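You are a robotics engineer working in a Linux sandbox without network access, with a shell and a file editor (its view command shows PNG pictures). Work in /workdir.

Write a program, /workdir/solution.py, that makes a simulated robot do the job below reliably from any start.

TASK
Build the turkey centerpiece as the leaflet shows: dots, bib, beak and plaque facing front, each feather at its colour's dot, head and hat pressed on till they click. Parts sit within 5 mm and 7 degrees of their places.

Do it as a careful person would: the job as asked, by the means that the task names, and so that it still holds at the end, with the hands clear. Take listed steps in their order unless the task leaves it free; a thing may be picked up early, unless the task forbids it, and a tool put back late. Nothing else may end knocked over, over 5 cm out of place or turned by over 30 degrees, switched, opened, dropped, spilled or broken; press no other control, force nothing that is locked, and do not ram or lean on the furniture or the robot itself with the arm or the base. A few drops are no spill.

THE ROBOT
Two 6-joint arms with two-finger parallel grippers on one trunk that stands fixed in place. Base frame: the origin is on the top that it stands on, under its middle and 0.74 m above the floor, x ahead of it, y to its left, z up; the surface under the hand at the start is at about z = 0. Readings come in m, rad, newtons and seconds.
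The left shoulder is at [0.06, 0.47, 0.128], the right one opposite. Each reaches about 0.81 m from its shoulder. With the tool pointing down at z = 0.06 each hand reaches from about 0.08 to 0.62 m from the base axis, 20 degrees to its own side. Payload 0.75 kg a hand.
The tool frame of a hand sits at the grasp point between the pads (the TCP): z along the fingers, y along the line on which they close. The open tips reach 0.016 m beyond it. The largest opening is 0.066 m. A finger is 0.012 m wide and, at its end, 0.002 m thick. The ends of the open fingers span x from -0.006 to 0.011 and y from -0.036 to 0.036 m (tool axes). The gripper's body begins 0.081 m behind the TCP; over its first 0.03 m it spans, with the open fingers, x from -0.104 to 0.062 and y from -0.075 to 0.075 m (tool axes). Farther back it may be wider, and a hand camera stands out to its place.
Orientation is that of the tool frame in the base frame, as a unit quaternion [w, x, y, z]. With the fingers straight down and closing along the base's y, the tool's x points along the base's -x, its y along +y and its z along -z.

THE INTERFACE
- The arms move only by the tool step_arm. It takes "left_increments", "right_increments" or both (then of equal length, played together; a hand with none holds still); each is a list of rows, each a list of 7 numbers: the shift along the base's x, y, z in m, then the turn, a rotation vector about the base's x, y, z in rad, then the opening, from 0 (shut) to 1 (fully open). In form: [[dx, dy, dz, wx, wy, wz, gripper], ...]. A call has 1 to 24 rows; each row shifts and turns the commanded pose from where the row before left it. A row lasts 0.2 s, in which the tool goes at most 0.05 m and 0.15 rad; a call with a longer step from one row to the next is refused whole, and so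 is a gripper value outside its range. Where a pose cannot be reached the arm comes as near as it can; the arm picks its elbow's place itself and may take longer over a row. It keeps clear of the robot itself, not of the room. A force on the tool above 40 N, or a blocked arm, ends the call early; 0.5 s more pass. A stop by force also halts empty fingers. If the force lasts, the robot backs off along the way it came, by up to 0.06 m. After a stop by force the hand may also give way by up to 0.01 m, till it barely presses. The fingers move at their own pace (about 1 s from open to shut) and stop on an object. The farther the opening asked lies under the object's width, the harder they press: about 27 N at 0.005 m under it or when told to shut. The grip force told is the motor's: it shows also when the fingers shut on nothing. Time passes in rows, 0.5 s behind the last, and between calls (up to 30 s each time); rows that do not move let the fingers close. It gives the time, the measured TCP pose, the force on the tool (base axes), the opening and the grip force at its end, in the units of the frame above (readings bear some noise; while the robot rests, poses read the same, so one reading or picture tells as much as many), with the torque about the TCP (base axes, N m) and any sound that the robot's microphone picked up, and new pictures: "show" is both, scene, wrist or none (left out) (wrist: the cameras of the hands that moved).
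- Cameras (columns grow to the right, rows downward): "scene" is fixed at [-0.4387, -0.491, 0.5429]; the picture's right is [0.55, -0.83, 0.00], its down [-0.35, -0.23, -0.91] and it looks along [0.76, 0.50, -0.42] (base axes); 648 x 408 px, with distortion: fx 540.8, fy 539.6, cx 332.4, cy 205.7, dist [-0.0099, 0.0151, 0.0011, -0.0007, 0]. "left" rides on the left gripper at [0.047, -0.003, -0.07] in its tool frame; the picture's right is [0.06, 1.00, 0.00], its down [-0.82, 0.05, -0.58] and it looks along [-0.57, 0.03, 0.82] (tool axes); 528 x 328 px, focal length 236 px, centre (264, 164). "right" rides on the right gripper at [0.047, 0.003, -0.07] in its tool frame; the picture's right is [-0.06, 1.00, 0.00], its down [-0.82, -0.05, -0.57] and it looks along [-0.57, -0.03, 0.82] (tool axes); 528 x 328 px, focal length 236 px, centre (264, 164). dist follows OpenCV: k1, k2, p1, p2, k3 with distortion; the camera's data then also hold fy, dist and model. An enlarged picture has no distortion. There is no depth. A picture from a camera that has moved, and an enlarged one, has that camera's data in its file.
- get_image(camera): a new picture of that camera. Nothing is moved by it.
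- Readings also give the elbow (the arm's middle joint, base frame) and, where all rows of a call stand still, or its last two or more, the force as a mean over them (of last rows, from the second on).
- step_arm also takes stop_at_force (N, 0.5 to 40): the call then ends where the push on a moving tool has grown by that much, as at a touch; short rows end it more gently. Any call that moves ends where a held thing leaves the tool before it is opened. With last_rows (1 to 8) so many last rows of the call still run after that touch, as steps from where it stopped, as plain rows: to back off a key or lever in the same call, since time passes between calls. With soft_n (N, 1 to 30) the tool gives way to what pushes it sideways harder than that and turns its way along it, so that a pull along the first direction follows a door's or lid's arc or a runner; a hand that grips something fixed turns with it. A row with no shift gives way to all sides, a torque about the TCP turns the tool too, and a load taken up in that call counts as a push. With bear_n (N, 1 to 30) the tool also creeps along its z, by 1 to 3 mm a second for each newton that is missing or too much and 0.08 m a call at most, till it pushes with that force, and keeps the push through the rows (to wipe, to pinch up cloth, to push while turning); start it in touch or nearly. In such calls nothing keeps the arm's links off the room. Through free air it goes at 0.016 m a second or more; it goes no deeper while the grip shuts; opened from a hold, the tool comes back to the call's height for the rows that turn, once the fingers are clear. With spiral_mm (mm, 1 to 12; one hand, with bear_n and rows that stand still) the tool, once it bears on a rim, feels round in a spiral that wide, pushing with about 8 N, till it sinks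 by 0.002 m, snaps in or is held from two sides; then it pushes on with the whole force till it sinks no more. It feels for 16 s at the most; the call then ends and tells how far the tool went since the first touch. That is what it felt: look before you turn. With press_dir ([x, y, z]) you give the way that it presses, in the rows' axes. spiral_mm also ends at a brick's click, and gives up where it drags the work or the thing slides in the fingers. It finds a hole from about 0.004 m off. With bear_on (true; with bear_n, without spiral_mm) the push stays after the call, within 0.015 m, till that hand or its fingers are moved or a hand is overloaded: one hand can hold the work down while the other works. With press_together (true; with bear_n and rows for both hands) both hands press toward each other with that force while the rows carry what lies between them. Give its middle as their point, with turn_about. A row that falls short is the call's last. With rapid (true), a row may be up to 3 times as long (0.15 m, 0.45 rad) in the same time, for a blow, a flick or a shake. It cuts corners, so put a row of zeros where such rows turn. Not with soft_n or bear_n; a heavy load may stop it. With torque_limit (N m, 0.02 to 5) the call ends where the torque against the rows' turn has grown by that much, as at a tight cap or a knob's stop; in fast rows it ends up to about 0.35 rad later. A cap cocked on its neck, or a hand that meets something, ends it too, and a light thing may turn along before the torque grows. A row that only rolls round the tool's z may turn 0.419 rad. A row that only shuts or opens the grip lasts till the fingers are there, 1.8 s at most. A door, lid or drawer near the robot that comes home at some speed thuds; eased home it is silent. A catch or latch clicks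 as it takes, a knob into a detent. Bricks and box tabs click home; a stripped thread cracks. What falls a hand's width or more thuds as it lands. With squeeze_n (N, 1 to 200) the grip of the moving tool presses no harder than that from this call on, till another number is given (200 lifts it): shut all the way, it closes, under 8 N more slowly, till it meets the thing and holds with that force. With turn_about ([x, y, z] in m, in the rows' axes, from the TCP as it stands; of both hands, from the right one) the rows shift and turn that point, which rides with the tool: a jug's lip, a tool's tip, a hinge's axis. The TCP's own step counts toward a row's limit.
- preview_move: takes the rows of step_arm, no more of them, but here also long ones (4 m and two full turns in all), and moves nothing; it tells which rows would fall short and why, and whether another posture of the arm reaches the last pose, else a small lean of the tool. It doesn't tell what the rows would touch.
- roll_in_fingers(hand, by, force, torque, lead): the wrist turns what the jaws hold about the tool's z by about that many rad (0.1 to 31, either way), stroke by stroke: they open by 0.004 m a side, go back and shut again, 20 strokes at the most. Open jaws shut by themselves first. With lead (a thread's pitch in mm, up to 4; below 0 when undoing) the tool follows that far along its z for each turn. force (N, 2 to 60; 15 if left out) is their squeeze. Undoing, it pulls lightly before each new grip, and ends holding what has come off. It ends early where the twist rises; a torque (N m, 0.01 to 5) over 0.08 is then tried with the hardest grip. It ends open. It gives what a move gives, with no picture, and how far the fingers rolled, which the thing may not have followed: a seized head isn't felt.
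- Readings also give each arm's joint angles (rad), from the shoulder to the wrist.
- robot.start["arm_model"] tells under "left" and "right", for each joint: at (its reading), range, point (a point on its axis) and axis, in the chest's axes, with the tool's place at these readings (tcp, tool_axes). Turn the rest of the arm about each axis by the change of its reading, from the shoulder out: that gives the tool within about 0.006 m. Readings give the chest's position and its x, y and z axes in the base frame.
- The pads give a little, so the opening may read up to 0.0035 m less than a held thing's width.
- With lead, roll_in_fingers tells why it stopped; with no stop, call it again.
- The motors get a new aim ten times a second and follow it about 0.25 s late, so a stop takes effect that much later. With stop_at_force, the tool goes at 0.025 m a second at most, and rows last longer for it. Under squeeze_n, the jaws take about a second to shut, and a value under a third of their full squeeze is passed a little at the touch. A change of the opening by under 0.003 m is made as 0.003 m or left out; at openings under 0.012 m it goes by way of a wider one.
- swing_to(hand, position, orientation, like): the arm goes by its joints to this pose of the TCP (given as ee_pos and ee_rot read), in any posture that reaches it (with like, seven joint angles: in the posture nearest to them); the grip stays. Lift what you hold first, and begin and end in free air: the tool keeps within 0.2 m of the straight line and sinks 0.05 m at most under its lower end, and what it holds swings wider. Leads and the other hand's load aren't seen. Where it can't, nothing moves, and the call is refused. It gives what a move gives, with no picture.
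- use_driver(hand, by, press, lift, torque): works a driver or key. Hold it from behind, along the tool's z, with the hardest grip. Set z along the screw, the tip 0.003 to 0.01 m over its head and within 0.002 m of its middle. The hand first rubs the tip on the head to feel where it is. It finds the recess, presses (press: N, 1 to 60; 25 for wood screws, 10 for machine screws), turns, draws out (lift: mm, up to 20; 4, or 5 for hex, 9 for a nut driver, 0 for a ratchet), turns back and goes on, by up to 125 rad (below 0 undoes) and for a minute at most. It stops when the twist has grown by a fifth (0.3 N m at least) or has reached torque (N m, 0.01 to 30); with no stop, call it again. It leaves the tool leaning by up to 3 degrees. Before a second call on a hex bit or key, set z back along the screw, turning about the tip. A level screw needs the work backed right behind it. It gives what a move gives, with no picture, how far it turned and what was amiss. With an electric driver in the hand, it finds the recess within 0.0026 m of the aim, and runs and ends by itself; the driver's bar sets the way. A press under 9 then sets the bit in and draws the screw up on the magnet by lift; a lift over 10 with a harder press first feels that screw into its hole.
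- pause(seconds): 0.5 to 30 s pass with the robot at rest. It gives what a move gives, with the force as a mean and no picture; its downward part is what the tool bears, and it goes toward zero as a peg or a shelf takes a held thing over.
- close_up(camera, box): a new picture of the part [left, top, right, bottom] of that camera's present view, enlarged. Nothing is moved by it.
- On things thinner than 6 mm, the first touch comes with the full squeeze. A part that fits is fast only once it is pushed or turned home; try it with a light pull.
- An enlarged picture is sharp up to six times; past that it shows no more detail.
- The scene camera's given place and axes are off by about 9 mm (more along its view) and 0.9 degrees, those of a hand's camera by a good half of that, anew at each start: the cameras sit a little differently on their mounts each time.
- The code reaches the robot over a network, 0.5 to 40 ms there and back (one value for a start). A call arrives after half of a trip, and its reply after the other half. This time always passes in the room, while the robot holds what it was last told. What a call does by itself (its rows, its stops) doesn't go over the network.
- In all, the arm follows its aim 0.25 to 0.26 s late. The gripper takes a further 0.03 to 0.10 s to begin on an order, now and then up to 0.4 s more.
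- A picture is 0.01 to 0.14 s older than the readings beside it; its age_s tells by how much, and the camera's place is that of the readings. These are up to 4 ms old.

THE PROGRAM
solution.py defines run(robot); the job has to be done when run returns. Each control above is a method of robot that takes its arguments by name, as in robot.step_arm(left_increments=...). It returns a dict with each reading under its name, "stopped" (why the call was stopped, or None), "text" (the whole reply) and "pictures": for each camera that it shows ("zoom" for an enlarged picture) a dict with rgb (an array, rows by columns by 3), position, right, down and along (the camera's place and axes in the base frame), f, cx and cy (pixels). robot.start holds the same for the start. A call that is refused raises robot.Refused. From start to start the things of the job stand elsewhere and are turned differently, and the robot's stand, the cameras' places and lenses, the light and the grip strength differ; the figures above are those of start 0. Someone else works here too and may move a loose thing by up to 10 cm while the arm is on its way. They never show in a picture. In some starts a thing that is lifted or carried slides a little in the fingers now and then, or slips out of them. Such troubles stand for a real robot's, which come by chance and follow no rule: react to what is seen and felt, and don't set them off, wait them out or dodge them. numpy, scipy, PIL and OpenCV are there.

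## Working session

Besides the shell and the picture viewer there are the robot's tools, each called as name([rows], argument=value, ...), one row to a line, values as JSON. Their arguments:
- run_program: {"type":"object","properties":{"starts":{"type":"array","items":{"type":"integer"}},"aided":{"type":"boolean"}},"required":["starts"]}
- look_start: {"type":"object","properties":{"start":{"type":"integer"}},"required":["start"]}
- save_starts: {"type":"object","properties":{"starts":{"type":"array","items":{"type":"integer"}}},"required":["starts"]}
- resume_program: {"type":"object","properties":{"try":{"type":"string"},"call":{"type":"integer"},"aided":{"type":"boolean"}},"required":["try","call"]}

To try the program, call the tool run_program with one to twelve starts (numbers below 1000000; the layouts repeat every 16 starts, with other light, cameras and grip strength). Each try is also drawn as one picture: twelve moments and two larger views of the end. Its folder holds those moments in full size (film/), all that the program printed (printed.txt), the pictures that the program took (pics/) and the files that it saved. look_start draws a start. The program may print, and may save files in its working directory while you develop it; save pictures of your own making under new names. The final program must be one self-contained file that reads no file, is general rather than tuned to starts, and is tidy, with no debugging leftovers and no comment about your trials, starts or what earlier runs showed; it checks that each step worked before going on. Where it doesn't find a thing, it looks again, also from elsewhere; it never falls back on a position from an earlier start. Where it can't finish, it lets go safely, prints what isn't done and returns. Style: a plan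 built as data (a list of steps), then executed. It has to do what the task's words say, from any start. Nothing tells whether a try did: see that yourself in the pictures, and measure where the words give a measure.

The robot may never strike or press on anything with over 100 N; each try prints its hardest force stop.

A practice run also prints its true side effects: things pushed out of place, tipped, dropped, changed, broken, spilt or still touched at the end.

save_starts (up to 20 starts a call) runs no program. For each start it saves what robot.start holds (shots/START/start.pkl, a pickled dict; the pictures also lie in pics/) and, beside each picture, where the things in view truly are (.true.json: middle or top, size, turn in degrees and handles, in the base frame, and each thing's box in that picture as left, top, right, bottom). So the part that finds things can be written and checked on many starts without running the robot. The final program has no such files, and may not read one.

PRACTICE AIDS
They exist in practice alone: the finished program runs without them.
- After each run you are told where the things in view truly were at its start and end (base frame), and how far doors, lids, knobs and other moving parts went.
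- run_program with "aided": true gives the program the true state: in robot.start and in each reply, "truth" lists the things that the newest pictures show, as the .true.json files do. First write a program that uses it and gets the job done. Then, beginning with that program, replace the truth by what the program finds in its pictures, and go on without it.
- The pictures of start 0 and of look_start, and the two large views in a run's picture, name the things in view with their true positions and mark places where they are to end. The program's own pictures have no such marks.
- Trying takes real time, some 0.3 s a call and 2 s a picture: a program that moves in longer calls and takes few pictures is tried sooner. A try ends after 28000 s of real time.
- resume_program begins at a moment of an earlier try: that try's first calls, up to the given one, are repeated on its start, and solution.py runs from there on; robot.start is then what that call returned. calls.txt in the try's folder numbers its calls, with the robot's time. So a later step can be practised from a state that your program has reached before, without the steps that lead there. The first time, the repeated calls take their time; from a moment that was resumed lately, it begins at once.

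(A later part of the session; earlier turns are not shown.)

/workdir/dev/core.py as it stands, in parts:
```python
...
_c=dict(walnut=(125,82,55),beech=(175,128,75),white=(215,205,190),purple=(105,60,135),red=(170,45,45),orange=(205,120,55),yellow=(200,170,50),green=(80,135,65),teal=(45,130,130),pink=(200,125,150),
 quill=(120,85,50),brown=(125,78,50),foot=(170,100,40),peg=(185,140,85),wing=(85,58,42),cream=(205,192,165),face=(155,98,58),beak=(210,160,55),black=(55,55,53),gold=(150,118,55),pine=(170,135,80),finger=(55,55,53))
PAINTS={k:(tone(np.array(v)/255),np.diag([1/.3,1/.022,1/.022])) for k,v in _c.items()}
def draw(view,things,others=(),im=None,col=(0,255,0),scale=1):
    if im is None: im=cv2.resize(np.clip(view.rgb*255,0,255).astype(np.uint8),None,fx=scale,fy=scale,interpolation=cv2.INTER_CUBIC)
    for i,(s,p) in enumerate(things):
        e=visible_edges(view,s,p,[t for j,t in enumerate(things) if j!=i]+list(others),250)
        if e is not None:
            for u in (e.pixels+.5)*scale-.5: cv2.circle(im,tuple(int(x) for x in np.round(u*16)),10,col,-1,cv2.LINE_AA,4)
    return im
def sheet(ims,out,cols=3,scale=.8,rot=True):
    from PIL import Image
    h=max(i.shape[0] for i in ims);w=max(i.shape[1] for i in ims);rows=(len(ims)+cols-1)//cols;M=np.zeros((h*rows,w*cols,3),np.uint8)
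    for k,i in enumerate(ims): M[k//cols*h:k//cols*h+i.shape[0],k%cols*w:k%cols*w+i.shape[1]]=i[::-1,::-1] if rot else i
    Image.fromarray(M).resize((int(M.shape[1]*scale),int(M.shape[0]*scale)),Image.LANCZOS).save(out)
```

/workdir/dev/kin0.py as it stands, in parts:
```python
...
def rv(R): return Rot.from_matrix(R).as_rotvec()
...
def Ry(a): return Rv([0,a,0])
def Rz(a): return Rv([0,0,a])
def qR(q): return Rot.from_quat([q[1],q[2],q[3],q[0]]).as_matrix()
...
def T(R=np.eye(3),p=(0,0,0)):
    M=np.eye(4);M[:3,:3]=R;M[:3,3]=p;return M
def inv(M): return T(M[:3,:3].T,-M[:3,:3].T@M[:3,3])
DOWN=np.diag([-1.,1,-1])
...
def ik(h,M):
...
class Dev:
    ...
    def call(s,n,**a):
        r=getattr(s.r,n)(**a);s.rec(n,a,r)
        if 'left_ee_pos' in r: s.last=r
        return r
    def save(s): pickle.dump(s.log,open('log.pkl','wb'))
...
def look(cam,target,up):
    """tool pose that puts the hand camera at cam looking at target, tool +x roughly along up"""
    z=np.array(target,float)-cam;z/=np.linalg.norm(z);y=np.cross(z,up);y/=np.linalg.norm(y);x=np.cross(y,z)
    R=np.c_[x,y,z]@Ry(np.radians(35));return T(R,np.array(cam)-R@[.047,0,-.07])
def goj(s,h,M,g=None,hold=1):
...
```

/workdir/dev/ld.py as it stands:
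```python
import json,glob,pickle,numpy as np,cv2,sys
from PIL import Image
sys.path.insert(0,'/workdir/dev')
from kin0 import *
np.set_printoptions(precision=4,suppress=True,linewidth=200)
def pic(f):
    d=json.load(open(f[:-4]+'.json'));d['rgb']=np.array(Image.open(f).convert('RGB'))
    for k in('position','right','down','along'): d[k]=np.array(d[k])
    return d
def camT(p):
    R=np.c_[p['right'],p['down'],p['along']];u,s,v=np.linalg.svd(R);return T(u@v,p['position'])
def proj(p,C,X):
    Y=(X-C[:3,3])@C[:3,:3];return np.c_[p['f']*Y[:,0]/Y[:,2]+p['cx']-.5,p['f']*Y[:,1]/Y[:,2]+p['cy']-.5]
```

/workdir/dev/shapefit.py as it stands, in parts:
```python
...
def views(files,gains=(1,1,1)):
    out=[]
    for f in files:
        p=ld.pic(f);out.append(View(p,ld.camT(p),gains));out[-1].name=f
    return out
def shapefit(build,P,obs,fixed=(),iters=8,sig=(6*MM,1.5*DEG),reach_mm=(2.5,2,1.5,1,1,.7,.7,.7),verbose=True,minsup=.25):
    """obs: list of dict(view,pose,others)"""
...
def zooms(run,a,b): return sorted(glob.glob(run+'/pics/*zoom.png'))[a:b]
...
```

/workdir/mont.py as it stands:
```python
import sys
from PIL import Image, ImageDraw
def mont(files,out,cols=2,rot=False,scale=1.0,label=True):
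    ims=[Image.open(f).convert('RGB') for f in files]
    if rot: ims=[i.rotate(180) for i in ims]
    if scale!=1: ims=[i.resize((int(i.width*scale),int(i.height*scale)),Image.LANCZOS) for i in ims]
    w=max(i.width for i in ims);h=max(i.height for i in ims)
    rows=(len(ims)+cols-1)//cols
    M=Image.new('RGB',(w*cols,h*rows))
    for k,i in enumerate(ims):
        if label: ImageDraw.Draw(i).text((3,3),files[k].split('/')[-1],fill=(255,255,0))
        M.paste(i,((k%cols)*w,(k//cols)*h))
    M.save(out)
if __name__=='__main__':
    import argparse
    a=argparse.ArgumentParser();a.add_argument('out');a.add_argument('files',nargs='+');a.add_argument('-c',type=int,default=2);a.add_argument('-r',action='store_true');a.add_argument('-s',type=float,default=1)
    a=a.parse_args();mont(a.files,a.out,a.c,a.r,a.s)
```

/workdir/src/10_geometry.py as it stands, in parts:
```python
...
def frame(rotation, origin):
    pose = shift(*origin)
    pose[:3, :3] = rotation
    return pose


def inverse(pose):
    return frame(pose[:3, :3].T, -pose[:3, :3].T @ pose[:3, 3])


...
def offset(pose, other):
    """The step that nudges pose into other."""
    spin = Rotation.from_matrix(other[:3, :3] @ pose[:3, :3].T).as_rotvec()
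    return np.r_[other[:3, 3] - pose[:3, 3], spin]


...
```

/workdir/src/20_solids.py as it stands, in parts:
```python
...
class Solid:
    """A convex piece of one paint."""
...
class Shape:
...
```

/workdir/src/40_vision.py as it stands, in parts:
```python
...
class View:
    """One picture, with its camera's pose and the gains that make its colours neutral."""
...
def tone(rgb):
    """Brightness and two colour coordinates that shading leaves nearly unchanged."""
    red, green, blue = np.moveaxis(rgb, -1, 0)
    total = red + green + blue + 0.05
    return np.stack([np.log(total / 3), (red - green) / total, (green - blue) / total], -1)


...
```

```bash
cd /workdir && cat > dev/a9.py <<'EOF'
from ld import *
np.set_printoptions(precision=1,suppress=True,linewidth=200)
J=[0,1,3,4,5,6]
log=pickle.load(open(sys.argv[1]+'/log.pkl','rb'))
h='right';P=None;out=[]
for i,(n,a,d) in enumerate(log):
    if n!='step_arm' or h+'_increments' not in a: continue
    M=T(qR(d[h+'_ee_rot']),d[h+'_ee_pos']);r=np.array(a[h+'_increments']).sum(0);q=np.array(d[h+'_joint angles'])
    if P is not None and len(a[h+'_increments'])==2: print(i,np.round(r[:6][np.abs(r[:6])>0]*1000,1),'got',(M[:3,3]-P[:3,3])*1000,np.round(rv(M[:3,:3]@P[:3,:3].T)*1000).astype(int),np.round((q-pq)[J]*1000/1.534).astype(int))
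    else: print(i,np.array(d[h+'_ft_force']))
    P=M;pq=q
EOF
python3 dev/a9.py runs/008_start10 | sed 's/  */ /g'
```

```text
2 [-0.5 0.6 2.2]
3 [10.] got [ 5.6 -0.4 -5.2] [-10 2 10] [ -9 11 -7 6 3 -17]
4 [10.] got [11.4 -0.2 -1.8] [-2 -1 0] [-15 12 -15 7 2 -20]
5 [0.3] got [0.8 1.5 1. ] [0 0 2] [ 0 3 -6 1 4 -1]
7 [0.3] got [0. 0. 0.8] [0 0 0] [ 0 0 -2 0 1 0]
9 [0.3] got [ 0.2 0.2 -0.1] [0 0 0] [-1 1 0 0 0 0]
11 [0.3] got [0.1 0.1 0.1] [0 0 0] [0 0 0 0 0 0]
13 [0.3] got [ 0.2 0.1 -0.4] [0 0 0] [ 0 1 -1 0 0 -1]
15 [0.3] got [ 0.9 -0.1 0. ] [0 0 0] [-1 0 0 1 0 -1]
17 [0.3] got [ 0.1 0.1 -0.1] [0 0 0] [0 0 0 0 0 0]
19 [0.3] got [0.2 0.1 0.1] [2 1 0] [ 0 0 -1 0 0 0]
21 [0.3] got [0.1 0.1 0.1] [0 0 0] [0 1 0 0 0 0]
23 [0.3] got [ 0.7 -0.5 -0.2] [0 0 0] [-1 0 0 0 0 -3]
25 [0.3] got [0.5 0. 0.2] [2 1 0] [-1 0 -1 1 0 -1]
27 [0.3] got [0.1 0. 0.1] [0 0 0] [0 0 0 0 0 0]
29 [0.3] got [0.1 0.1 0. ] [0 0 0] [0 0 0 0 0 0]
31 [0.3] got [ 0.6 -0.5 -0.2] [0 0 0] [-1 0 0 1 1 -2]
33 [0.3] got [0.2 0.1 0.1] [0 0 0] [ 0 0 -1 0 0 0]
35 [0.3] got [0.1 0. 0.1] [0 0 0] [0 0 0 0 0 0]
37 [0.3] got [ 0.2 0.2 -0.3] [0 0 0] [-1 1 -1 0 1 0]
39 [0.3] got [0.2 0.2 0.2] [0 0 0] [0 0 0 0 0 0]
41 [0.3] got [ 0.4 -0.4 0.1] [-3 1 0] [ 0 1 -1 0 1 -1]
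43 [0.3] got [0.1 0.1 0.1] [0 0 0] [-1 0 0 0 0 0]
45 [0.3] got [1.2 0.2 0.7] [0 0 0] [-1 0 -2 1 1 -2]
47 [0.3] got [ 0.1 0.1 -0.4] [0 0 0] [ 0 1 -1 0 0 0]
49 [0.3] got [0.1 0.1 0.1] [0 0 0] [0 0 0 0 0 0]
51 [0.3] got [0.2 0.1 0.1] [0 0 0] [0 0 0 0 0 0]
53 [0.3] got [0.1 0.1 0. ] [ 3 -1 0] [0 0 0 0 0 0]
55 [-10.] got [ 2.3 3. -4.9] [ 9 -7 -1] [ 0 8 1 0 -16 0]
56 [-10.] got [-0.3 -0.6 -9.6] [0 0 0] [ -1 5 14 1 -20 -1]
57 [-0.3] got [-0.1 -0.2 -2.3] [0 0 0] [ 0 1 4 0 -4 0]
58 [-0.3] got [ 0. -0.1 -0.3] [-3 1 0] [ 0 0 0 0 -1 0]
59 [-0.3] got [ 0. -0.1 -0.2] [0 0 0] [0 0 1 0 0 0]
60 [-0.3] got [-0.2 -0.2 -0.9] [-1 2 0] [0 3 0 0 0 0]
61 [-0.3] got [ 0. -0.1 -0.2] [0 0 0] [0 0 0 0 0 0]
62 [-0.3] got [ 0.3 0.3 -0.2] [0 0 0] [ 0 0 0 0 -1 0]
63 [-0.3] got [ 0.2 -0.2 -0.3] [0 0 0] [0 0 0 0 0 0]
64 [-0.3] got [ 0.2 0.1 -0.3] [ 3 -1 0] [ 0 0 1 0 -1 -1]
65 [-0.3] got [ 0. -0.1 -0.2] [0 0 0] [ 0 0 0 0 -1 0]
66 [-0.3] got [-0.1 -0.2 -0.3] [-3 1 0] [-1 1 0 0 0 0]
67 [-0.3] got [ 0. 0. -0.8] [0 0 0] [0 0 0 0 0 0]
68 [-0.3] got [ 0.4 0.4 -0.1] [ 1 -2 0] [ 0 1 0 0 -1 0]
69 [-0.3] got [ 0. -0.1 -0.2] [0 0 0] [0 0 0 0 0 0]
70 [-0.3] got [-0.6 -0.9 -1.9] [-1 2 0] [ 0 0 5 0 -5 0]
71 [-0.3] got [ 0. -0.1 -0.1] [0 0 0] [0 0 0 0 0 0]
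72 [-0.3] got [ 0.3 0.2 -0.1] [ 1 -2 0] [ 0 0 1 0 -1 0]
73 [-0.3] got [ 0. -0.1 -0.2] [-1 2 0] [0 0 0 0 0 0]
74 [-0.3] got [ 0.1 -0.1 -0.4] [0 0 0] [0 0 0 0 0 0]
75 [-0.3] got [ 0. 0. -0.1] [0 0 0] [0 0 0 0 0 0]
76 [-0.3] got [ 0. -0.1 -0.2] [0 0 0] [ 0 0 0 0 0 -1]
77 [-0.3] got [ 0. -0.1 -0.2] [0 0 0] [0 1 1 0 0 0]
78 [-0.3] got [-0.1 0. 0.1] [0 0 0] [ 0 0 0 0 -1 0]
79 [-0.3] got [ 0.2 0.2 -0.1] [0 0 0] [ 0 0 0 0 -1 0]
80 [-0.3] got [ 0. -0.1 -0.2] [0 0 0] [0 0 0 0 0 0]
81 [-0.3] got [ 0. 0. -0.1] [0 0 0] [0 0 0 0 0 0]
82 [50.] got [-1.4 0.7 -1.3] [ 0 3 52] [ -5 1 0 23 1 -49]
83 [50.] got [-0.1 -0.3 -0.1] [ 1 2 50] [ -7 0 0 22 3 -51]
84 [2.] got [ 0.3 0. -0.8] [-1 2 0] [ 0 1 0 1 0 -1]
85 [2.] got [ 0.8 -0.6 -0.2] [0 0 0] [-2 1 0 1 0 -2]
86 [2.] got [-0.1 -0.1 -0.4] [-1 1 3] [ 0 0 0 1 0 -4]
87 [2.] got [ 0.1 -0.1 -0.1] [0 0 0] [0 0 0 0 0 0]
88 [2.] got [0.1 0.1 0.2] [0 0 0] [0 0 0 0 0 0]
89 [2.] got [ 0.1 -0.1 -0.1] [0 0 0] [-1 0 0 0 0 0]
90 [2.] got [-0.5 -0.3 -0.2] [ 0 1 12] [ -1 0 0 6 2 -11]
91 [2.] got [0.1 0. 0. ] [0 0 0] [0 0 0 0 0 0]
92 [2.] got [ 0. -0.1 0. ] [0 0 0] [0 0 0 0 0 0]
93 [2.] got [ 0.1 0. -0.1] [-3 1 -1] [0 0 0 0 0 0]
94 [2.] got [0. 0. 0.] [0 0 0] [0 1 0 0 0 0]
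95 [2.] got [ 0. 0. -0.1] [0 0 0] [0 0 0 0 0 0]
96 [2.] got [-0.1 0. 0. ] [-2 -3 9] [ 0 0 0 0 0 -6]
97 [2.] got [-0.2 -0.1 -0.1] [0 0 0] [ 0 0 -1 0 1 0]
98 [2.] got [0.1 0. 0.1] [0 0 0] [0 0 0 0 0 0]
99 [2.] got [0. 0.1 0. ] [0 0 0] [0 0 0 0 0 0]
100 [2.] got [ 0.1 0. -0.1] [0 0 0] [0 0 0 0 0 0]
101 [2.] got [-1.2 -0.3 -0.4] [-2 5 10] [ 0 0 0 5 5 -9]
102 [2.] got [0.1 0. 0. ] [0 0 0] [0 0 0 0 0 0]
103 [2.] got [0.1 0.1 0.1] [0 0 0] [ 0 0 -1 0 0 0]
104 [50.] got [-0.8 0. 0.5] [ 4 50 5] [-11 8 -15 38 26 -27]
105 [50.] got [-1.3 0.4 -0.1] [-1 48 -3] [ -9 9 -16 31 27 -14]
106 [2.] got [0.1 0.1 0.1] [0 0 0] [ 0 0 0 0 0 -1]
107 [2.] got [0.2 0. 0. ] [0 0 0] [-1 1 -1 1 0 -1]
108 [2.] got [ 0.4 -0.8 -0.8] [ 0 8 -1] [-2 1 -1 6 3 -3]
109 [2.] got [ 0.1 0.1 -0.1] [-1 2 0] [ 0 1 -1 0 1 -1]
110 [2.] got [0.2 0.1 0.1] [0 0 0] [0 0 0 0 0 0]
111 [2.] got [0.1 0.1 0.1] [2 1 0] [-1 0 0 0 0 0]
112 [2.] got [0.3 0. 0.3] [0 0 0] [0 0 0 0 0 0]
113 [2.] got [-0.5 0.1 0.1] [3 6 2] [-1 0 -1 8 2 -6]
114 [2.] got [ 0.5 -0.5 0. ] [-1 2 0] [-1 0 0 0 0 -1]
115 [2.] got [0.1 0.1 0.1] [0 0 0] [0 0 0 0 0 0]
116 [2.] got [-0.2 0.2 -1. ] [-3 1 1] [ 0 3 -2 0 4 0]
117 [2.] got [0.2 0. 0.1] [0 0 0] [ 0 1 -1 0 0 0]
118 [2.] got [0.1 0.1 0.1] [0 0 0] [0 0 0 0 0 1]
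119 [2.] got [-0.4 0.4 0.3] [ 5 9 -5] [-1 0 0 5 1 0]
120 [2.] got [ 0.4 -0.6 -0.1] [-2 1 -2] [-1 0 0 1 1 0]
121 [2.] got [-0.3 -0.1 -0.3] [-5 4 2] [ 0 2 -5 0 7 -1]
122 [2.] got [0.1 0. 0.1] [0 0 0] [0 0 0 0 0 0]
123 [2.] got [0.1 0.1 0. ] [0 0 0] [ 0 0 -1 0 0 0]
124 [2.] got [0.2 0.1 0.1] [0 0 0] [-1 0 0 0 0 0]
125 [2.] got [ 0. -0.3 -0.3] [ 1 10 2] [-2 3 -1 7 5 -6]
126 [ 5.2 4.3 -0.5]
127 [1.3 0.9 2.8]
128 [-0.8 -9. 3.4]
129 [-40.] got [-16.4 -26.5 -9.6] [-7 16 26] [ -8 -43 98 44 -39 -60]
130 [-0.1 -0.3 -4. ]
```

```bash
cd /workdir
cat > dev/e5.py <<'EOF'
def run(robot):
    D=Dev(robot)
    try: run2(robot,D)
    finally: D.save()
def run2(robot,D):
    np.set_printoptions(precision=3,suppress=True,linewidth=200)
    D.goj('left',T(DOWN,[.33,.47,.3]))
    P=np.array([.33,-.12,.2])
    L=look(np.array([.33,.13,.25]),P+[0,0,.06],[0,0,1]);print(ik('left',L))
    L=look(np.array([.33,.13,.25]),P+[0,0,.06],[0,0,-1]);print(ik('left',L))
    L=look(np.array([.33,.13,.25]),P+[0,0,.06],[0,0,1])
    D.goj('right',T(DOWN,P));D.goj('left',L)
    for a in [0,45,90,135,180,-45,-90]:
        D.goj('right',T(Rz(np.radians(a))@DOWN,P),g=.6,hold=4)
        D.call('get_image',camera='left');D.call('close_up',camera='left',box=[154,60,374,200])
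    # IK tolerance: back and forth with small net steps
    h='right';D.goj(h,T(Rz(.6)@Ry(-.3)@DOWN,[.33,-.15,.12]))
    for d in [.0022,.0045]:
        D.call('step_arm',right_increments=[[.01,0,0,0,0,0,.6],[.01,0,0,0,0,0,.6]]+[[0,0,0,0,0,0,.6]]*12)
        for i in range(14):
            D.call('step_arm',right_increments=[[-d,0,0,0,0,0,.6],[d+.0003,0,0,0,0,0,.6],[0,0,0,0,0,0,.6]])
    D.call('step_arm',right_increments=[[-.02,0,0,0,0,0,.6]])
    for i in range(8): D.call('pause',seconds=1)
    D.call('pause',seconds=10);D.call('pause',seconds=10)
EOF
cat dev/kin0.py dev/e5.py > solution.py
```

```text
(no output)
```

run_program(starts=[0], aided=true)

```text
start 0: the program ran to its end; ended at 106 s after 67 calls; force stops 0; side effects: none; picture: runs/009_start0/film.png
truly, at the start (base frame, m): turkey plinth middle [0.206, 0.073, 0.016], turned 35.0 degrees; tail fan middle [0.428, -0.274, 0.041], turned -85.0 degrees; purple feather middle [0.451, 0.388, 0.066], turned -106.0 degrees; red feather middle [0.356, 0.384, 0.066], turned -106.0 degrees; orange feather middle [0.391, 0.503, 0.066], turned -106.0 degrees; yellow feather middle [0.434, 0.329, 0.066], turned -106.0 degrees; green feather middle [0.339, 0.324, 0.066], turned -106.0 degrees; teal feather middle [0.469, 0.448, 0.066], turned -106.0 degrees; pink feather middle [0.373, 0.443, 0.066], turned -106.0 degrees; turkey body middle [0.488, -0.025, 0.045], turned -89.0 degrees; thanks plaque middle [0.203, -0.305, 0.018], turned 108.0 degrees; turkey head middle [0.321, -0.241, 0.021], turned -143.0 degrees; pilgrim hat middle [0.455, -0.403, 0.014], turned 169.0 degrees; feather holder middle [0.408, 0.401, 0.013], turned -106.0 degrees; turkey leaflet middle [0.682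, 0.276, 0.133], turned -99.0 degrees
truly, at the end (base frame, m): turkey plinth middle [0.206, 0.073, 0.016], turned 35.0 degrees; tail fan middle [0.428, -0.274, 0.041], turned -85.0 degrees; purple feather middle [0.451, 0.388, 0.066], turned -106.0 degrees; red feather middle [0.356, 0.384, 0.066], turned -106.0 degrees; orange feather middle [0.391, 0.503, 0.066], turned -106.0 degrees; yellow feather middle [0.434, 0.329, 0.066], turned -106.0 degrees; green feather middle [0.339, 0.324, 0.066], turned -106.0 degrees; teal feather middle [0.469, 0.448, 0.066], turned -106.0 degrees; pink feather middle [0.373, 0.443, 0.066], turned -106.0 degrees; turkey body middle [0.488, -0.025, 0.045], turned -89.0 degrees; thanks plaque middle [0.203, -0.305, 0.018], turned 108.0 degrees; turkey head middle [0.321, -0.241, 0.021], turned -143.0 degrees; pilgrim hat middle [0.455, -0.403, 0.014], turned 169.0 degrees; red tempera bottle middle [0.755, -0.31, 0.071], turned 0.0 degrees; feather holder middle [0.408, 0.401, 0.013], turned -106.0 degrees
[array([0.777, 0.475, 0.   , 1.988, 2.533, 1.693, 0.468]), array([ 0.777,  0.475,  0.   ,  1.988, -0.609, -1.693, -2.674])]
[array([ 0.759,  0.066,  0.   ,  1.719,  0.985,  0.822, -1.316]), array([ 0.759,  0.066,  0.   ,  1.719, -2.156, -0.822,  1.826])]
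```

```bash
cd /workdir && python3 mont.py pics/m1.png -r -c 3 -s 1 $(ls runs/009_start0/pics/*zoom.png) $(ls runs/009_start0/pics/0[0-9][1-9]_left.png | head -2); cat > dev/a9.py <<'EOF'
from ld import *
np.set_printoptions(precision=1,suppress=True,linewidth=200)
J=[0,1,3,4,5,6]
log=pickle.load(open(sys.argv[1]+'/log.pkl','rb'))
h='right';P=None
for i,(n,a,d) in enumerate(log):
    if i<26 or n not in('step_arm','pause'): continue
    M=T(qR(d[h+'_ee_rot']),d[h+'_ee_pos']);q=np.array(d[h+'_joint angles'])
    if P is not None: print(i,n[0],(M[:3,3]-P[:3,3])*1000,np.round(rv(M[:3,:3]@P[:3,:3].T)*1000).astype(int),np.round((q-pq)[J]*1000/1.534).astype(int))
    P=M;pq=q
EOF
python3 dev/a9.py runs/009_start0 | sed 's/  */ /g'
```

```text
27 s [16.9 -1.7 2. ] [ 3 -3 -2] [-25 15 -24 7 3 -27]
28 s [0.1 0.1 0.1] [ 1 -2 0] [0 1 0 0 0 0]
29 s [0.1 0.1 0. ] [0 0 0] [ 0 0 -1 0 0 0]
30 s [ 0.2 0.2 -0.1] [0 0 0] [0 0 0 0 0 0]
31 s [0.1 0.1 0.1] [2 1 0] [0 0 0 0 0 0]
32 s [ 0.2 -0.2 -0.2] [-2 -1 0] [0 1 0 0 0 0]
33 s [ 0.2 0.1 -0.2] [0 0 0] [ 0 0 -1 0 -1 0]
34 s [0.2 0.1 0. ] [-1 2 0] [ 0 1 -1 0 2 -1]
35 s [0.1 0.1 0.1] [0 0 0] [ 0 0 -1 0 0 0]
36 s [ 0.7 -0.4 0.2] [0 0 0] [-1 0 0 1 0 -1]
37 s [-0.1 0.5 -0.9] [0 0 0] [0 2 0 0 0 0]
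38 s [ 0.3 0.3 -0.3] [0 0 0] [ 0 0 0 0 -1 0]
39 s [ 0.6 -0.4 0.1] [0 0 0] [-1 1 -1 0 0 -1]
40 s [ 0.1 0.1 -0.1] [0 0 0] [0 0 0 0 0 0]
41 s [0.2 0.1 0. ] [0 0 0] [0 0 0 0 0 0]
42 s [19.8 -0.6 -0.1] [2 1 0] [-26 26 -35 9 8 -31]
43 s [0.1 0.1 0. ] [-1 2 0] [ 0 0 -1 0 1 0]
44 s [ 0.2 -0.1 0.6] [0 0 0] [ 0 1 -1 0 1 0]
45 s [0.1 0.1 0.1] [0 0 0] [ 0 0 -1 0 0 0]
46 s [ 0.5 1. -0.2] [0 0 0] [ 0 3 -2 0 1 0]
47 s [0.2 0. 0.1] [-2 -1 2] [ 0 0 0 0 0 -1]
48 s [ 0.9 -0.7 0. ] [0 0 0] [-3 0 0 0 0 -1]
49 s [0.1 0. 0. ] [0 0 0] [ 0 0 -1 0 0 0]
50 s [0. 0.1 0.1] [0 0 0] [0 0 0 0 0 0]
51 s [0.1 0. 0. ] [0 0 0] [ 0 0 0 0 0 -1]
52 s [ 0.8 0.2 -0.2] [0 0 0] [ 0 2 -2 1 1 0]
53 s [0.1 0.1 0.1] [0 0 0] [ 0 0 0 0 -1 0]
54 s [0.1 0. 0.1] [ 2 -1 0] [ 0 0 -1 0 0 0]
55 s [ 0.9 -0.1 0.1] [ 0 0 -2] [-2 0 0 0 0 -2]
56 s [ 0.1 -0.1 -0.3] [-1 2 2] [ 0 1 -1 0 1 0]
57 s [-12.7 1.8 -3. ] [-5 3 2] [ 18 -12 22 -5 -6 19]
58 p [-0.7 -0.6 -0.4] [-2 1 0] [ 0 -1 3 -1 -1 1]
59 p [-0.2 -0.1 0. ] [0 0 0] [0 0 1 0 0 0]
60 p [-0.1 -0.1 0. ] [0 0 0] [0 0 0 0 0 0]
61 p [-0.2 -0.1 0. ] [0 0 0] [0 0 0 0 0 0]
62 p [-0.1 0. -0.1] [0 0 0] [ 0 -1 1 0 0 0]
63 p [-0.1 -0.1 0. ] [0 0 0] [0 0 0 0 0 0]
64 p [-0.1 0. 0.1] [0 0 0] [0 0 0 0 0 0]
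65 p [-0.1 0. 0. ] [0 0 0] [0 0 1 0 0 0]
66 p [-0.5 -0.2 0.7] [ 1 -2 0] [ 1 -3 1 0 -1 0]
67 p [-0.2 0. 0.5] [ 2 -1 0] [ 0 -1 0 -1 0 1]
```

View /workdir/pics/m1.png

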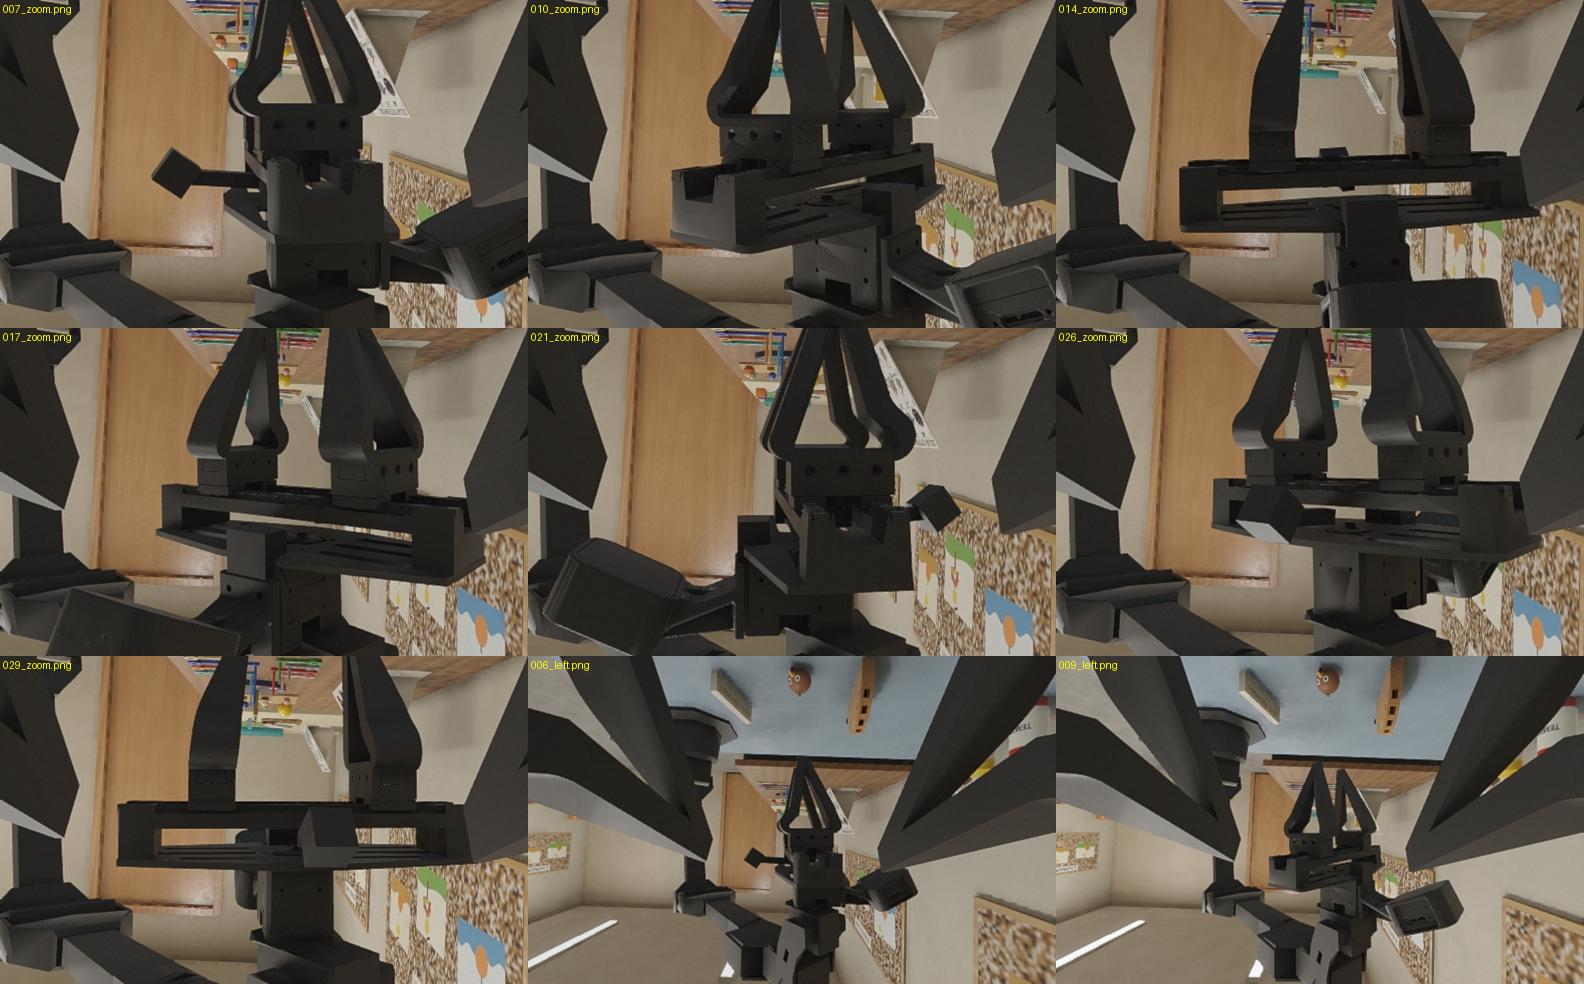

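```bash
cd /workdir && python3 - <<'EOF'
import re
s=open('dev/core.py').read()
s=s.replace("PAINTS={k:(tone(np.array(v)/255),np.diag([1/.3,1/.022,1/.022])) for k,v in _c.items()}",
"_W=np.linalg.cholesky(np.linalg.inv(np.array([[.16,0,0],[0,.0016,.0008],[0,.0008,.0009]])))\nPAINTS={k:(tone(np.array(v)/255),_W) for k,v in _c.items()}").replace("finger=(55,55,53)","finger=(44,42,39)")
open('dev/core.py','w').write(s)
EOF
cat > dev/b1.py <<'EOF'
from shapefit import *
import kin0
def fingers(P,op=.066):
    S=[]
    for k in(1,-1):
        lv=[(16,-6,11,P['g0'],P['t0']),(P['zm'],P['xa'],P['xb'],P['g1'],P['t1'])]
        tip=np.vstack([box((a*MM,b*MM),(k*(op/2+g*MM),k*(op/2+(g+t)*MM)),(z*MM,)) for z,a,b,g,t in lv])
        lv=[lv[1],(-50,-29,33,3,21),(-80,-22,26,3,21)]
        S+=[Solid(tip,'finger'),Solid(np.vstack([box((a*MM,b*MM),(k*(op/2+(g-.3)*MM),k*(op/2+(g+t+.3)*MM)),(z*MM,)) for z,a,b,g,t in lv]),'finger',False)]
    return Shape(S)
fingers.P=dict(g0=0.5,t0=2,zm=-12,xa=-15,xb=20,g1=1.5,t1=12)
def tool(d,h): return frame(kin0.qR(d[h+'_ee_rot']),d[h+'_ee_pos'])
if __name__=='__main__':
    obs=[];log=pickle.load(open('runs/006_start0/log.pkl','rb'))
    for i,(n,a,d) in enumerate(log):
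        if i>194 and n=='close_up':
            h=a['camera'];e=log[i-2][2];v=views(['runs/006_start0/pics/%03d_zoom.png'%i])[0]
            obs.append(dict(view=v,pose=tool(e,h),arg=e[h+'_opening']));print(i,h,e[h+'_opening'])
    for s in range(16):
        d=pickle.load(open(f'shots/{s}/start.pkl','rb'))
        for h in('left','right'):
            p=d['pictures'][h];p={k:(np.array(v) if isinstance(v,list) else v) for k,v in p.items()}
            obs.append(dict(view=View(p,ld.camT(p),(1,1,1)),pose=tool(d,h),arg=d[h+'_opening']))
    P=shapefit(fingers,fingers.P,obs,['zm'],iters=6,sig=(4*MM,.55*DEG))
    for o in obs[:24]:
        v=o['view'];e=offset(inverse(v.camera)@o['pose'],inverse(v.camera)@o['fit'].pose);print(e[:3]/MM,e[3:]/DEG,np.sqrt(np.diag(o['fit'].cov))[3:]/DEG)
    sheet([draw(o['view'],[(fingers(P,o['arg']),o['fit'].pose)]) for o in obs[0:12:2]+obs[12:18]],'pics/m1.png',3,1)
EOF
python3 dev/b1.py
```

```text
Traceback (most recent call last):
  File "/workdir/dev/b1.py", line 17, in <module>
    h=a['camera'];e=log[i-2][2];v=views(['runs/006_start0/pics/%03d_zoom.png'%i])[0]
                                  ~~~~~^^^^^^^^^^^^^^^^^^^^^^^^^^^^^^^^^^^^^^^^^^
  File "/workdir/dev/shapefit.py", line 9, in views
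    p=ld.pic(f);out.append(View(p,ld.camT(p),gains));out[-1].name=f
  File "/workdir/dev/ld.py", line 7, in pic
    d=json.load(open(f[:-4]+'.json'));d['rgb']=np.array(Image.open(f).convert('RGB'))
                ~~~~^^^^^^^^^^^^^^^^
FileNotFoundError: [Errno 2] No such file or directory: 'runs/006_start0/pics/195_zoom.json'
```

View /workdir/pics/m1.png

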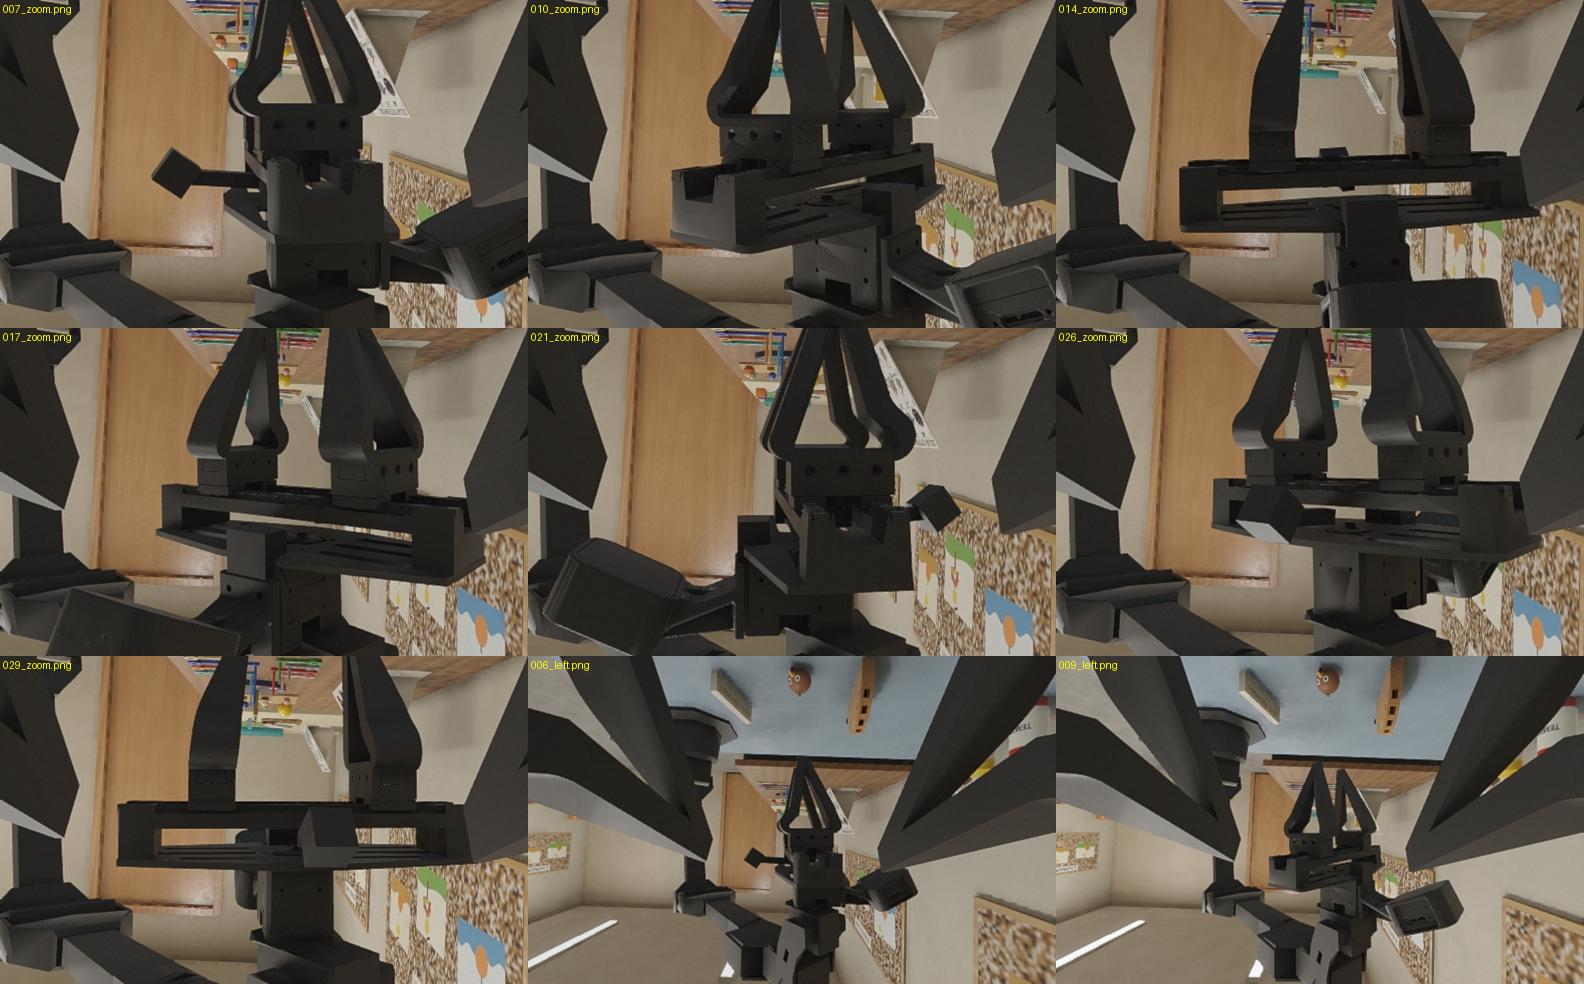

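```bash
cd /workdir && python3 - <<'EOF'
s=open('dev/b1.py').read()
s=s.replace("""    for i,(n,a,d) in enumerate(log):
        if i>194 and n=='close_up':
            h=a['camera'];e=log[i-2][2];v=views(['runs/006_start0/pics/%03d_zoom.png'%i])[0]
""","""    for i,f in list(zip([i for i,l in enumerate(log) if l[0]=='close_up'],zooms('runs/006_start0',0,99)))[-12:]:
            h=log[i][1]['camera'];e=log[i-2][2];v=views([f])[0]
""")
open('dev/b1.py','w').write(s)
EOF
python3 dev/b1.py
```

```text
173 left 0.066
176 left 0.05
179 left 0.033
182 left 0.0201
185 left 0.0082
188 left 0.0
192 right 0.066
195 right 0.05
198 right 0.033
201 right 0.0201
204 right 0.0082
207 right 0.0
support [0.62 0.57 0.6  0.66 0.68 0.9  0.5  0.62 0.6  0.52 0.63 0.95 0.69 0.57 0.79 0.7  0.75 0.82 0.56 0.55 0.55 0.6  0.62 0.61 0.76 0.61 0.56 0.53 0.57 0.82 0.56 0.82 0.58 0.81 0.56 0.71 0.78 0.66 0.7
 0.83 0.8  0.46 0.67 0.55]
g0=0.24(0.03), t0=0.25(0.14), xa=-15.04(0.14), xb=19.27(0.08), g1=2.61(0.04), t1=1.75(0.30)
[-0.56 -3.09 -5.76] [0.47 0.16 0.08] [0.37 0.39 0.18]
[-0.46 -3.08 -6.01] [0.27 0.13 0.09] [0.37 0.42 0.21]
[-0.74 -3.4  -5.94] [0.07 0.09 0.17] [0.38 0.44 0.27]
[-0.76 -3.67 -5.28] [-0.02  0.02  0.12] [0.38 0.47 0.3 ]
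[-0.73 -4.06 -2.94] [0.03 0.06 0.03] [0.39 0.49 0.34]
[ -1.19   4.01 -13.57] [-2.1   0.62 -0.53] [0.3  0.29 0.26]
[ 1.8   0.83 -7.95] [ 0.2   0.19 -0.42] [0.43 0.45 0.25]
[  6.2    0.48 -10.69] [ 0.14 -0.19 -0.14] [0.39 0.26 0.15]
[  2.99   0.46 -11.  ] [-0.13  0.53 -2.07] [0.43 0.25 0.21]
[ 3.27 -1.1  -8.16] [-0.43  0.13  0.09] [0.41 0.33 0.34]
[ 4.06 -2.57 -1.38] [-0.21 -0.54  1.17] [0.34 0.4  0.27]
[  3.96   1.08 -14.73] [-1.66  0.85 -0.74] [0.28 0.25 0.27]
[-3.45  4.09 -8.54] [ 0.38  0.27 -0.93] [0.39 0.29 0.24]
[ 3.94 -6.81 -7.33] [ 0.16  0.2  -0.82] [0.36 0.44 0.32]
[ 0.27  5.35 -7.47] [ 0.19 -0.17 -0.4 ] [0.37 0.31 0.25]
[-0.36  3.09  5.77] [-0.5  -0.22  1.37] [0.39 0.39 0.29]
[-3.76  8.72  0.85] [-0.64 -0.24 -0.28] [0.35 0.35 0.33]
[-1.92  5.13 -7.16] [ 0.21  0.14 -0.82] [0.35 0.28 0.23]
[-4.8   1.25 -7.38] [-0.06 -0.04 -1.04] [0.37 0.42 0.28]
[-1.14  2.09 -9.26] [ 0.43  0.37 -1.47] [0.41 0.33 0.26]
[-0.52 -2.65 -3.14] [0.67 0.08 0.24] [0.44 0.32 0.22]
[ 3.01 -5.32 -2.84] [ 0.29  0.13 -0.23] [0.36 0.45 0.31]
[ 3.03 -3.49 -3.73] [-0.17 -0.36  0.38] [0.37 0.39 0.26]
[ -2.29   2.82 -14.08] [ 0.51  0.44 -0.99] [0.41 0.3  0.23]
```

View /workdir/pics/m1.png

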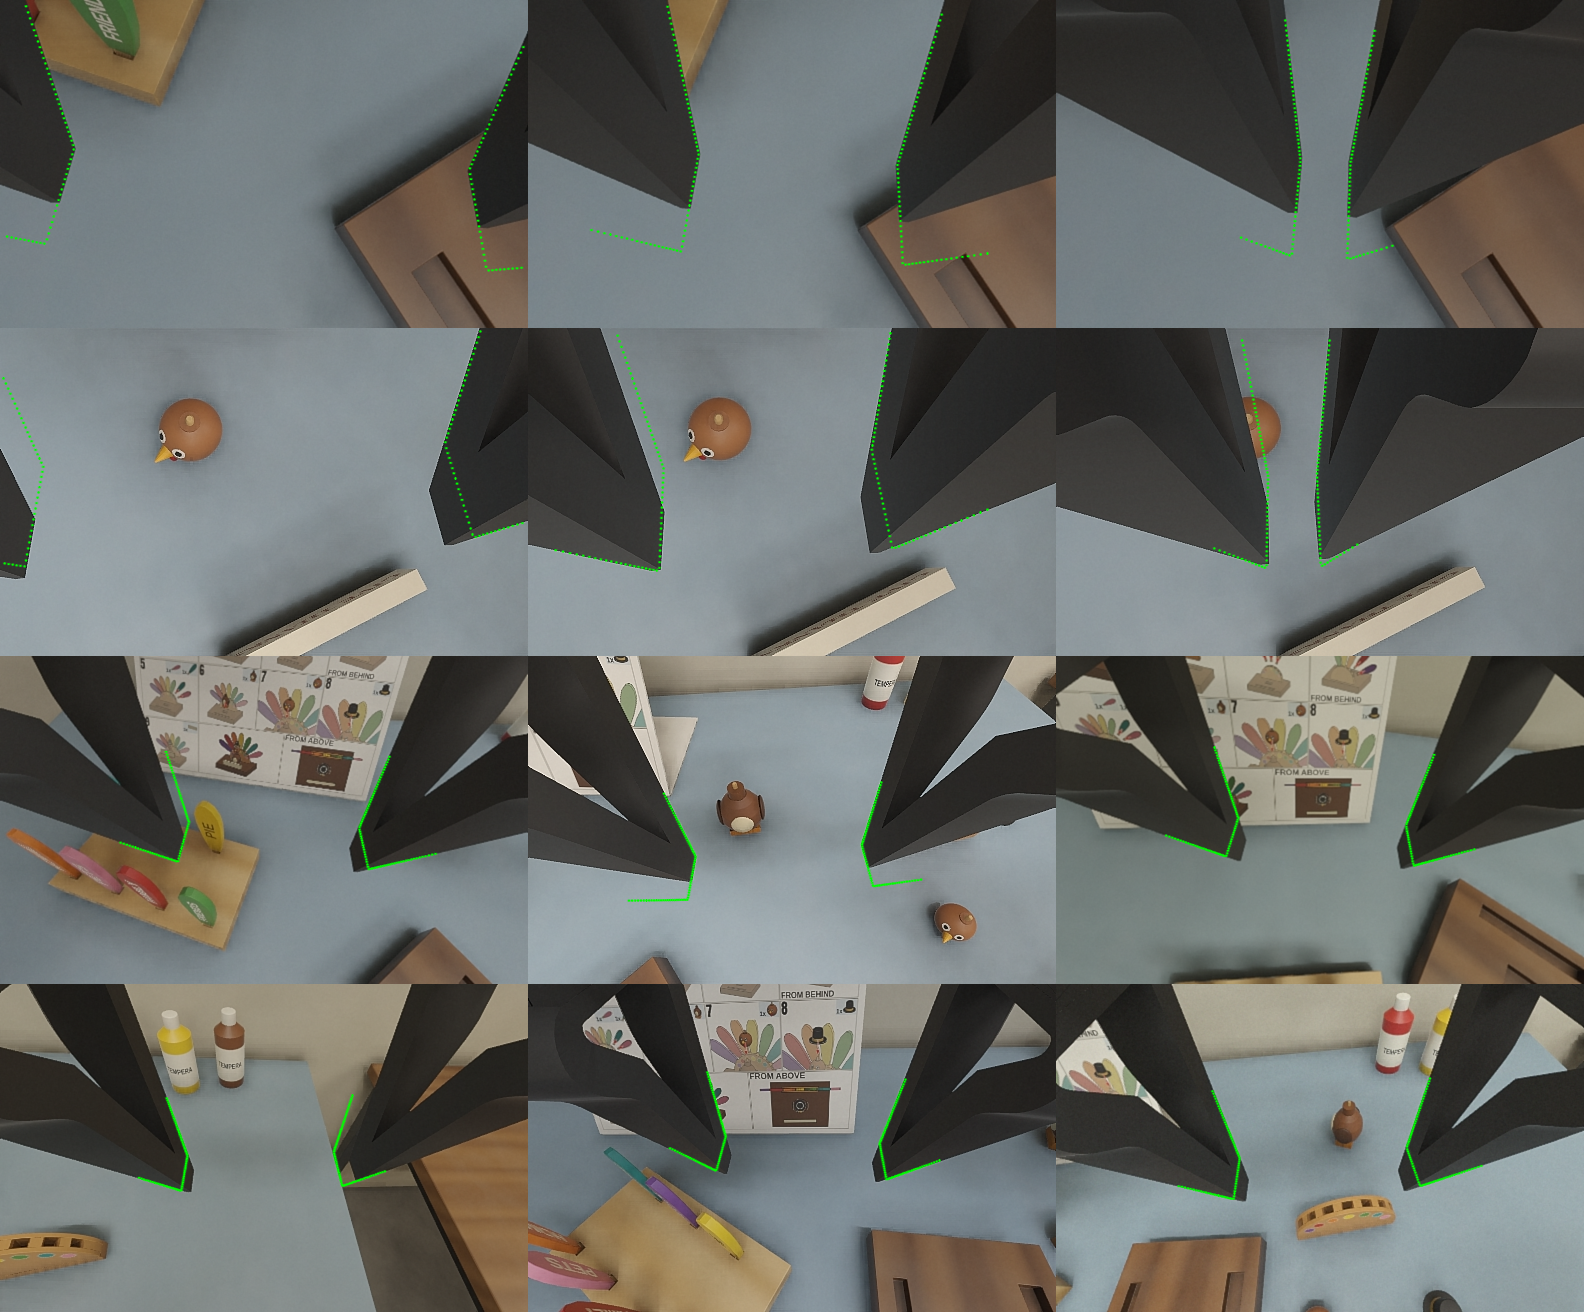

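```bash
cd /workdir && python3 - <<'EOF'
s=open('dev/b1.py').read()
s=s.replace("(16,-6,11,","(16,3-P['w'],3+P['w'],").replace("dict(g0=0.5,t0=2,zm=-12,xa=-15,xb=20,g1=1.5,t1=12)","dict(w=4.8,g0=0.2,t0=2,zm=-12,xa=-11,xb=17,g1=1.5,t1=12)").replace(";print(i,h,e[h+'_opening'])","")
s=s.replace("(-50,-29,33,3,21),(-80,-22,26,3,21)","(-50,-27,33,3,21),(-80,-20,26,3,21)")
s=s.replace("sheet([draw(o['view'],[(fingers(P,o['arg']),o['fit'].pose)]) for o in obs[0:12:2]+obs[12:18]],'pics/m1.png',3,1)","sheet([draw(o['view'],[(fingers(P,o['arg']),o['fit'].pose)]) for o in obs[2:12:3]+obs[12:14]],'pics/m1.png',3,.8)\n    E=np.array([offset(inverse(o['view'].camera)@o['pose'],inverse(o['view'].camera)@o['fit'].pose) for o in obs[12:]]);print('mean',E.mean(0)*1000,'sd',E.std(0)*1000)").replace("obs[:24]","obs[:14]")
open('dev/b1.py','w').write(s)
EOF
python3 dev/b1.py
```

```text
support [0.88 0.9  0.94 0.92 0.87 0.67 1.   1.   1.   1.   0.99 0.79 0.97 1.   0.97 0.86 0.9  1.   0.92 0.98 0.85 0.95 0.9  0.96 0.9  1.   0.85 0.96 0.99 0.97 0.98 1.   0.99 1.   0.9  0.97 0.92 0.93 0.82
 0.99 0.96 0.72 0.79 0.98]
w=4.92(0.02), g0=-0.31(0.04), t0=1.61(0.10), xa=-12.14(0.13), xb=12.33(0.07), g1=2.56(0.04), t1=14.83(0.23)
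[-0.7   0.13 -4.52] [ 0.33 -0.04  0.12] [0.31 0.34 0.1 ]
[-0.62  0.28 -5.08] [ 0.31 -0.07  0.14] [0.31 0.35 0.12]
[-0.92  0.41 -5.82] [ 0.56 -0.11  0.27] [0.34 0.29 0.15]
[-0.99  0.65 -6.58] [ 0.96 -0.04  0.16] [0.4  0.26 0.21]
[-0.97  1.28 -8.88] [1.2  0.07 0.21] [0.42 0.27 0.3 ]
[-1.47  0.87 -5.69] [0.69 0.23 0.93] [0.44 0.28 0.4 ]
[ 3.94 -4.15 -5.64] [-0.11  0.65 -0.92] [0.31 0.38 0.09]
[ 4.09 -3.82 -6.14] [-0.18  0.7  -1.01] [0.27 0.3  0.1 ]
[ 4.14 -3.76 -6.69] [-0.21  0.73 -1.05] [0.31 0.26 0.13]
[ 3.94 -3.56 -7.39] [-0.07  0.66 -1.05] [0.34 0.25 0.17]
[ 4.   -2.64 -9.58] [ 0.23  0.31 -1.01] [0.39 0.23 0.26]
[ 5.01 -3.8  -2.55] [ 0.36  0.13 -0.24] [0.44 0.24 0.38]
[-1.08  0.09 -4.99] [ 0.1  -0.03 -0.02] [0.36 0.28 0.2 ]
[ 3.98 -3.6  -6.09] [-0.64  0.69 -1.06] [0.34 0.29 0.17]
mean [ 0.51 -0.57 -2.07 -1.22  1.51 -2.31] sd [2.91 3.02 5.72 6.64 4.13 5.64]
```

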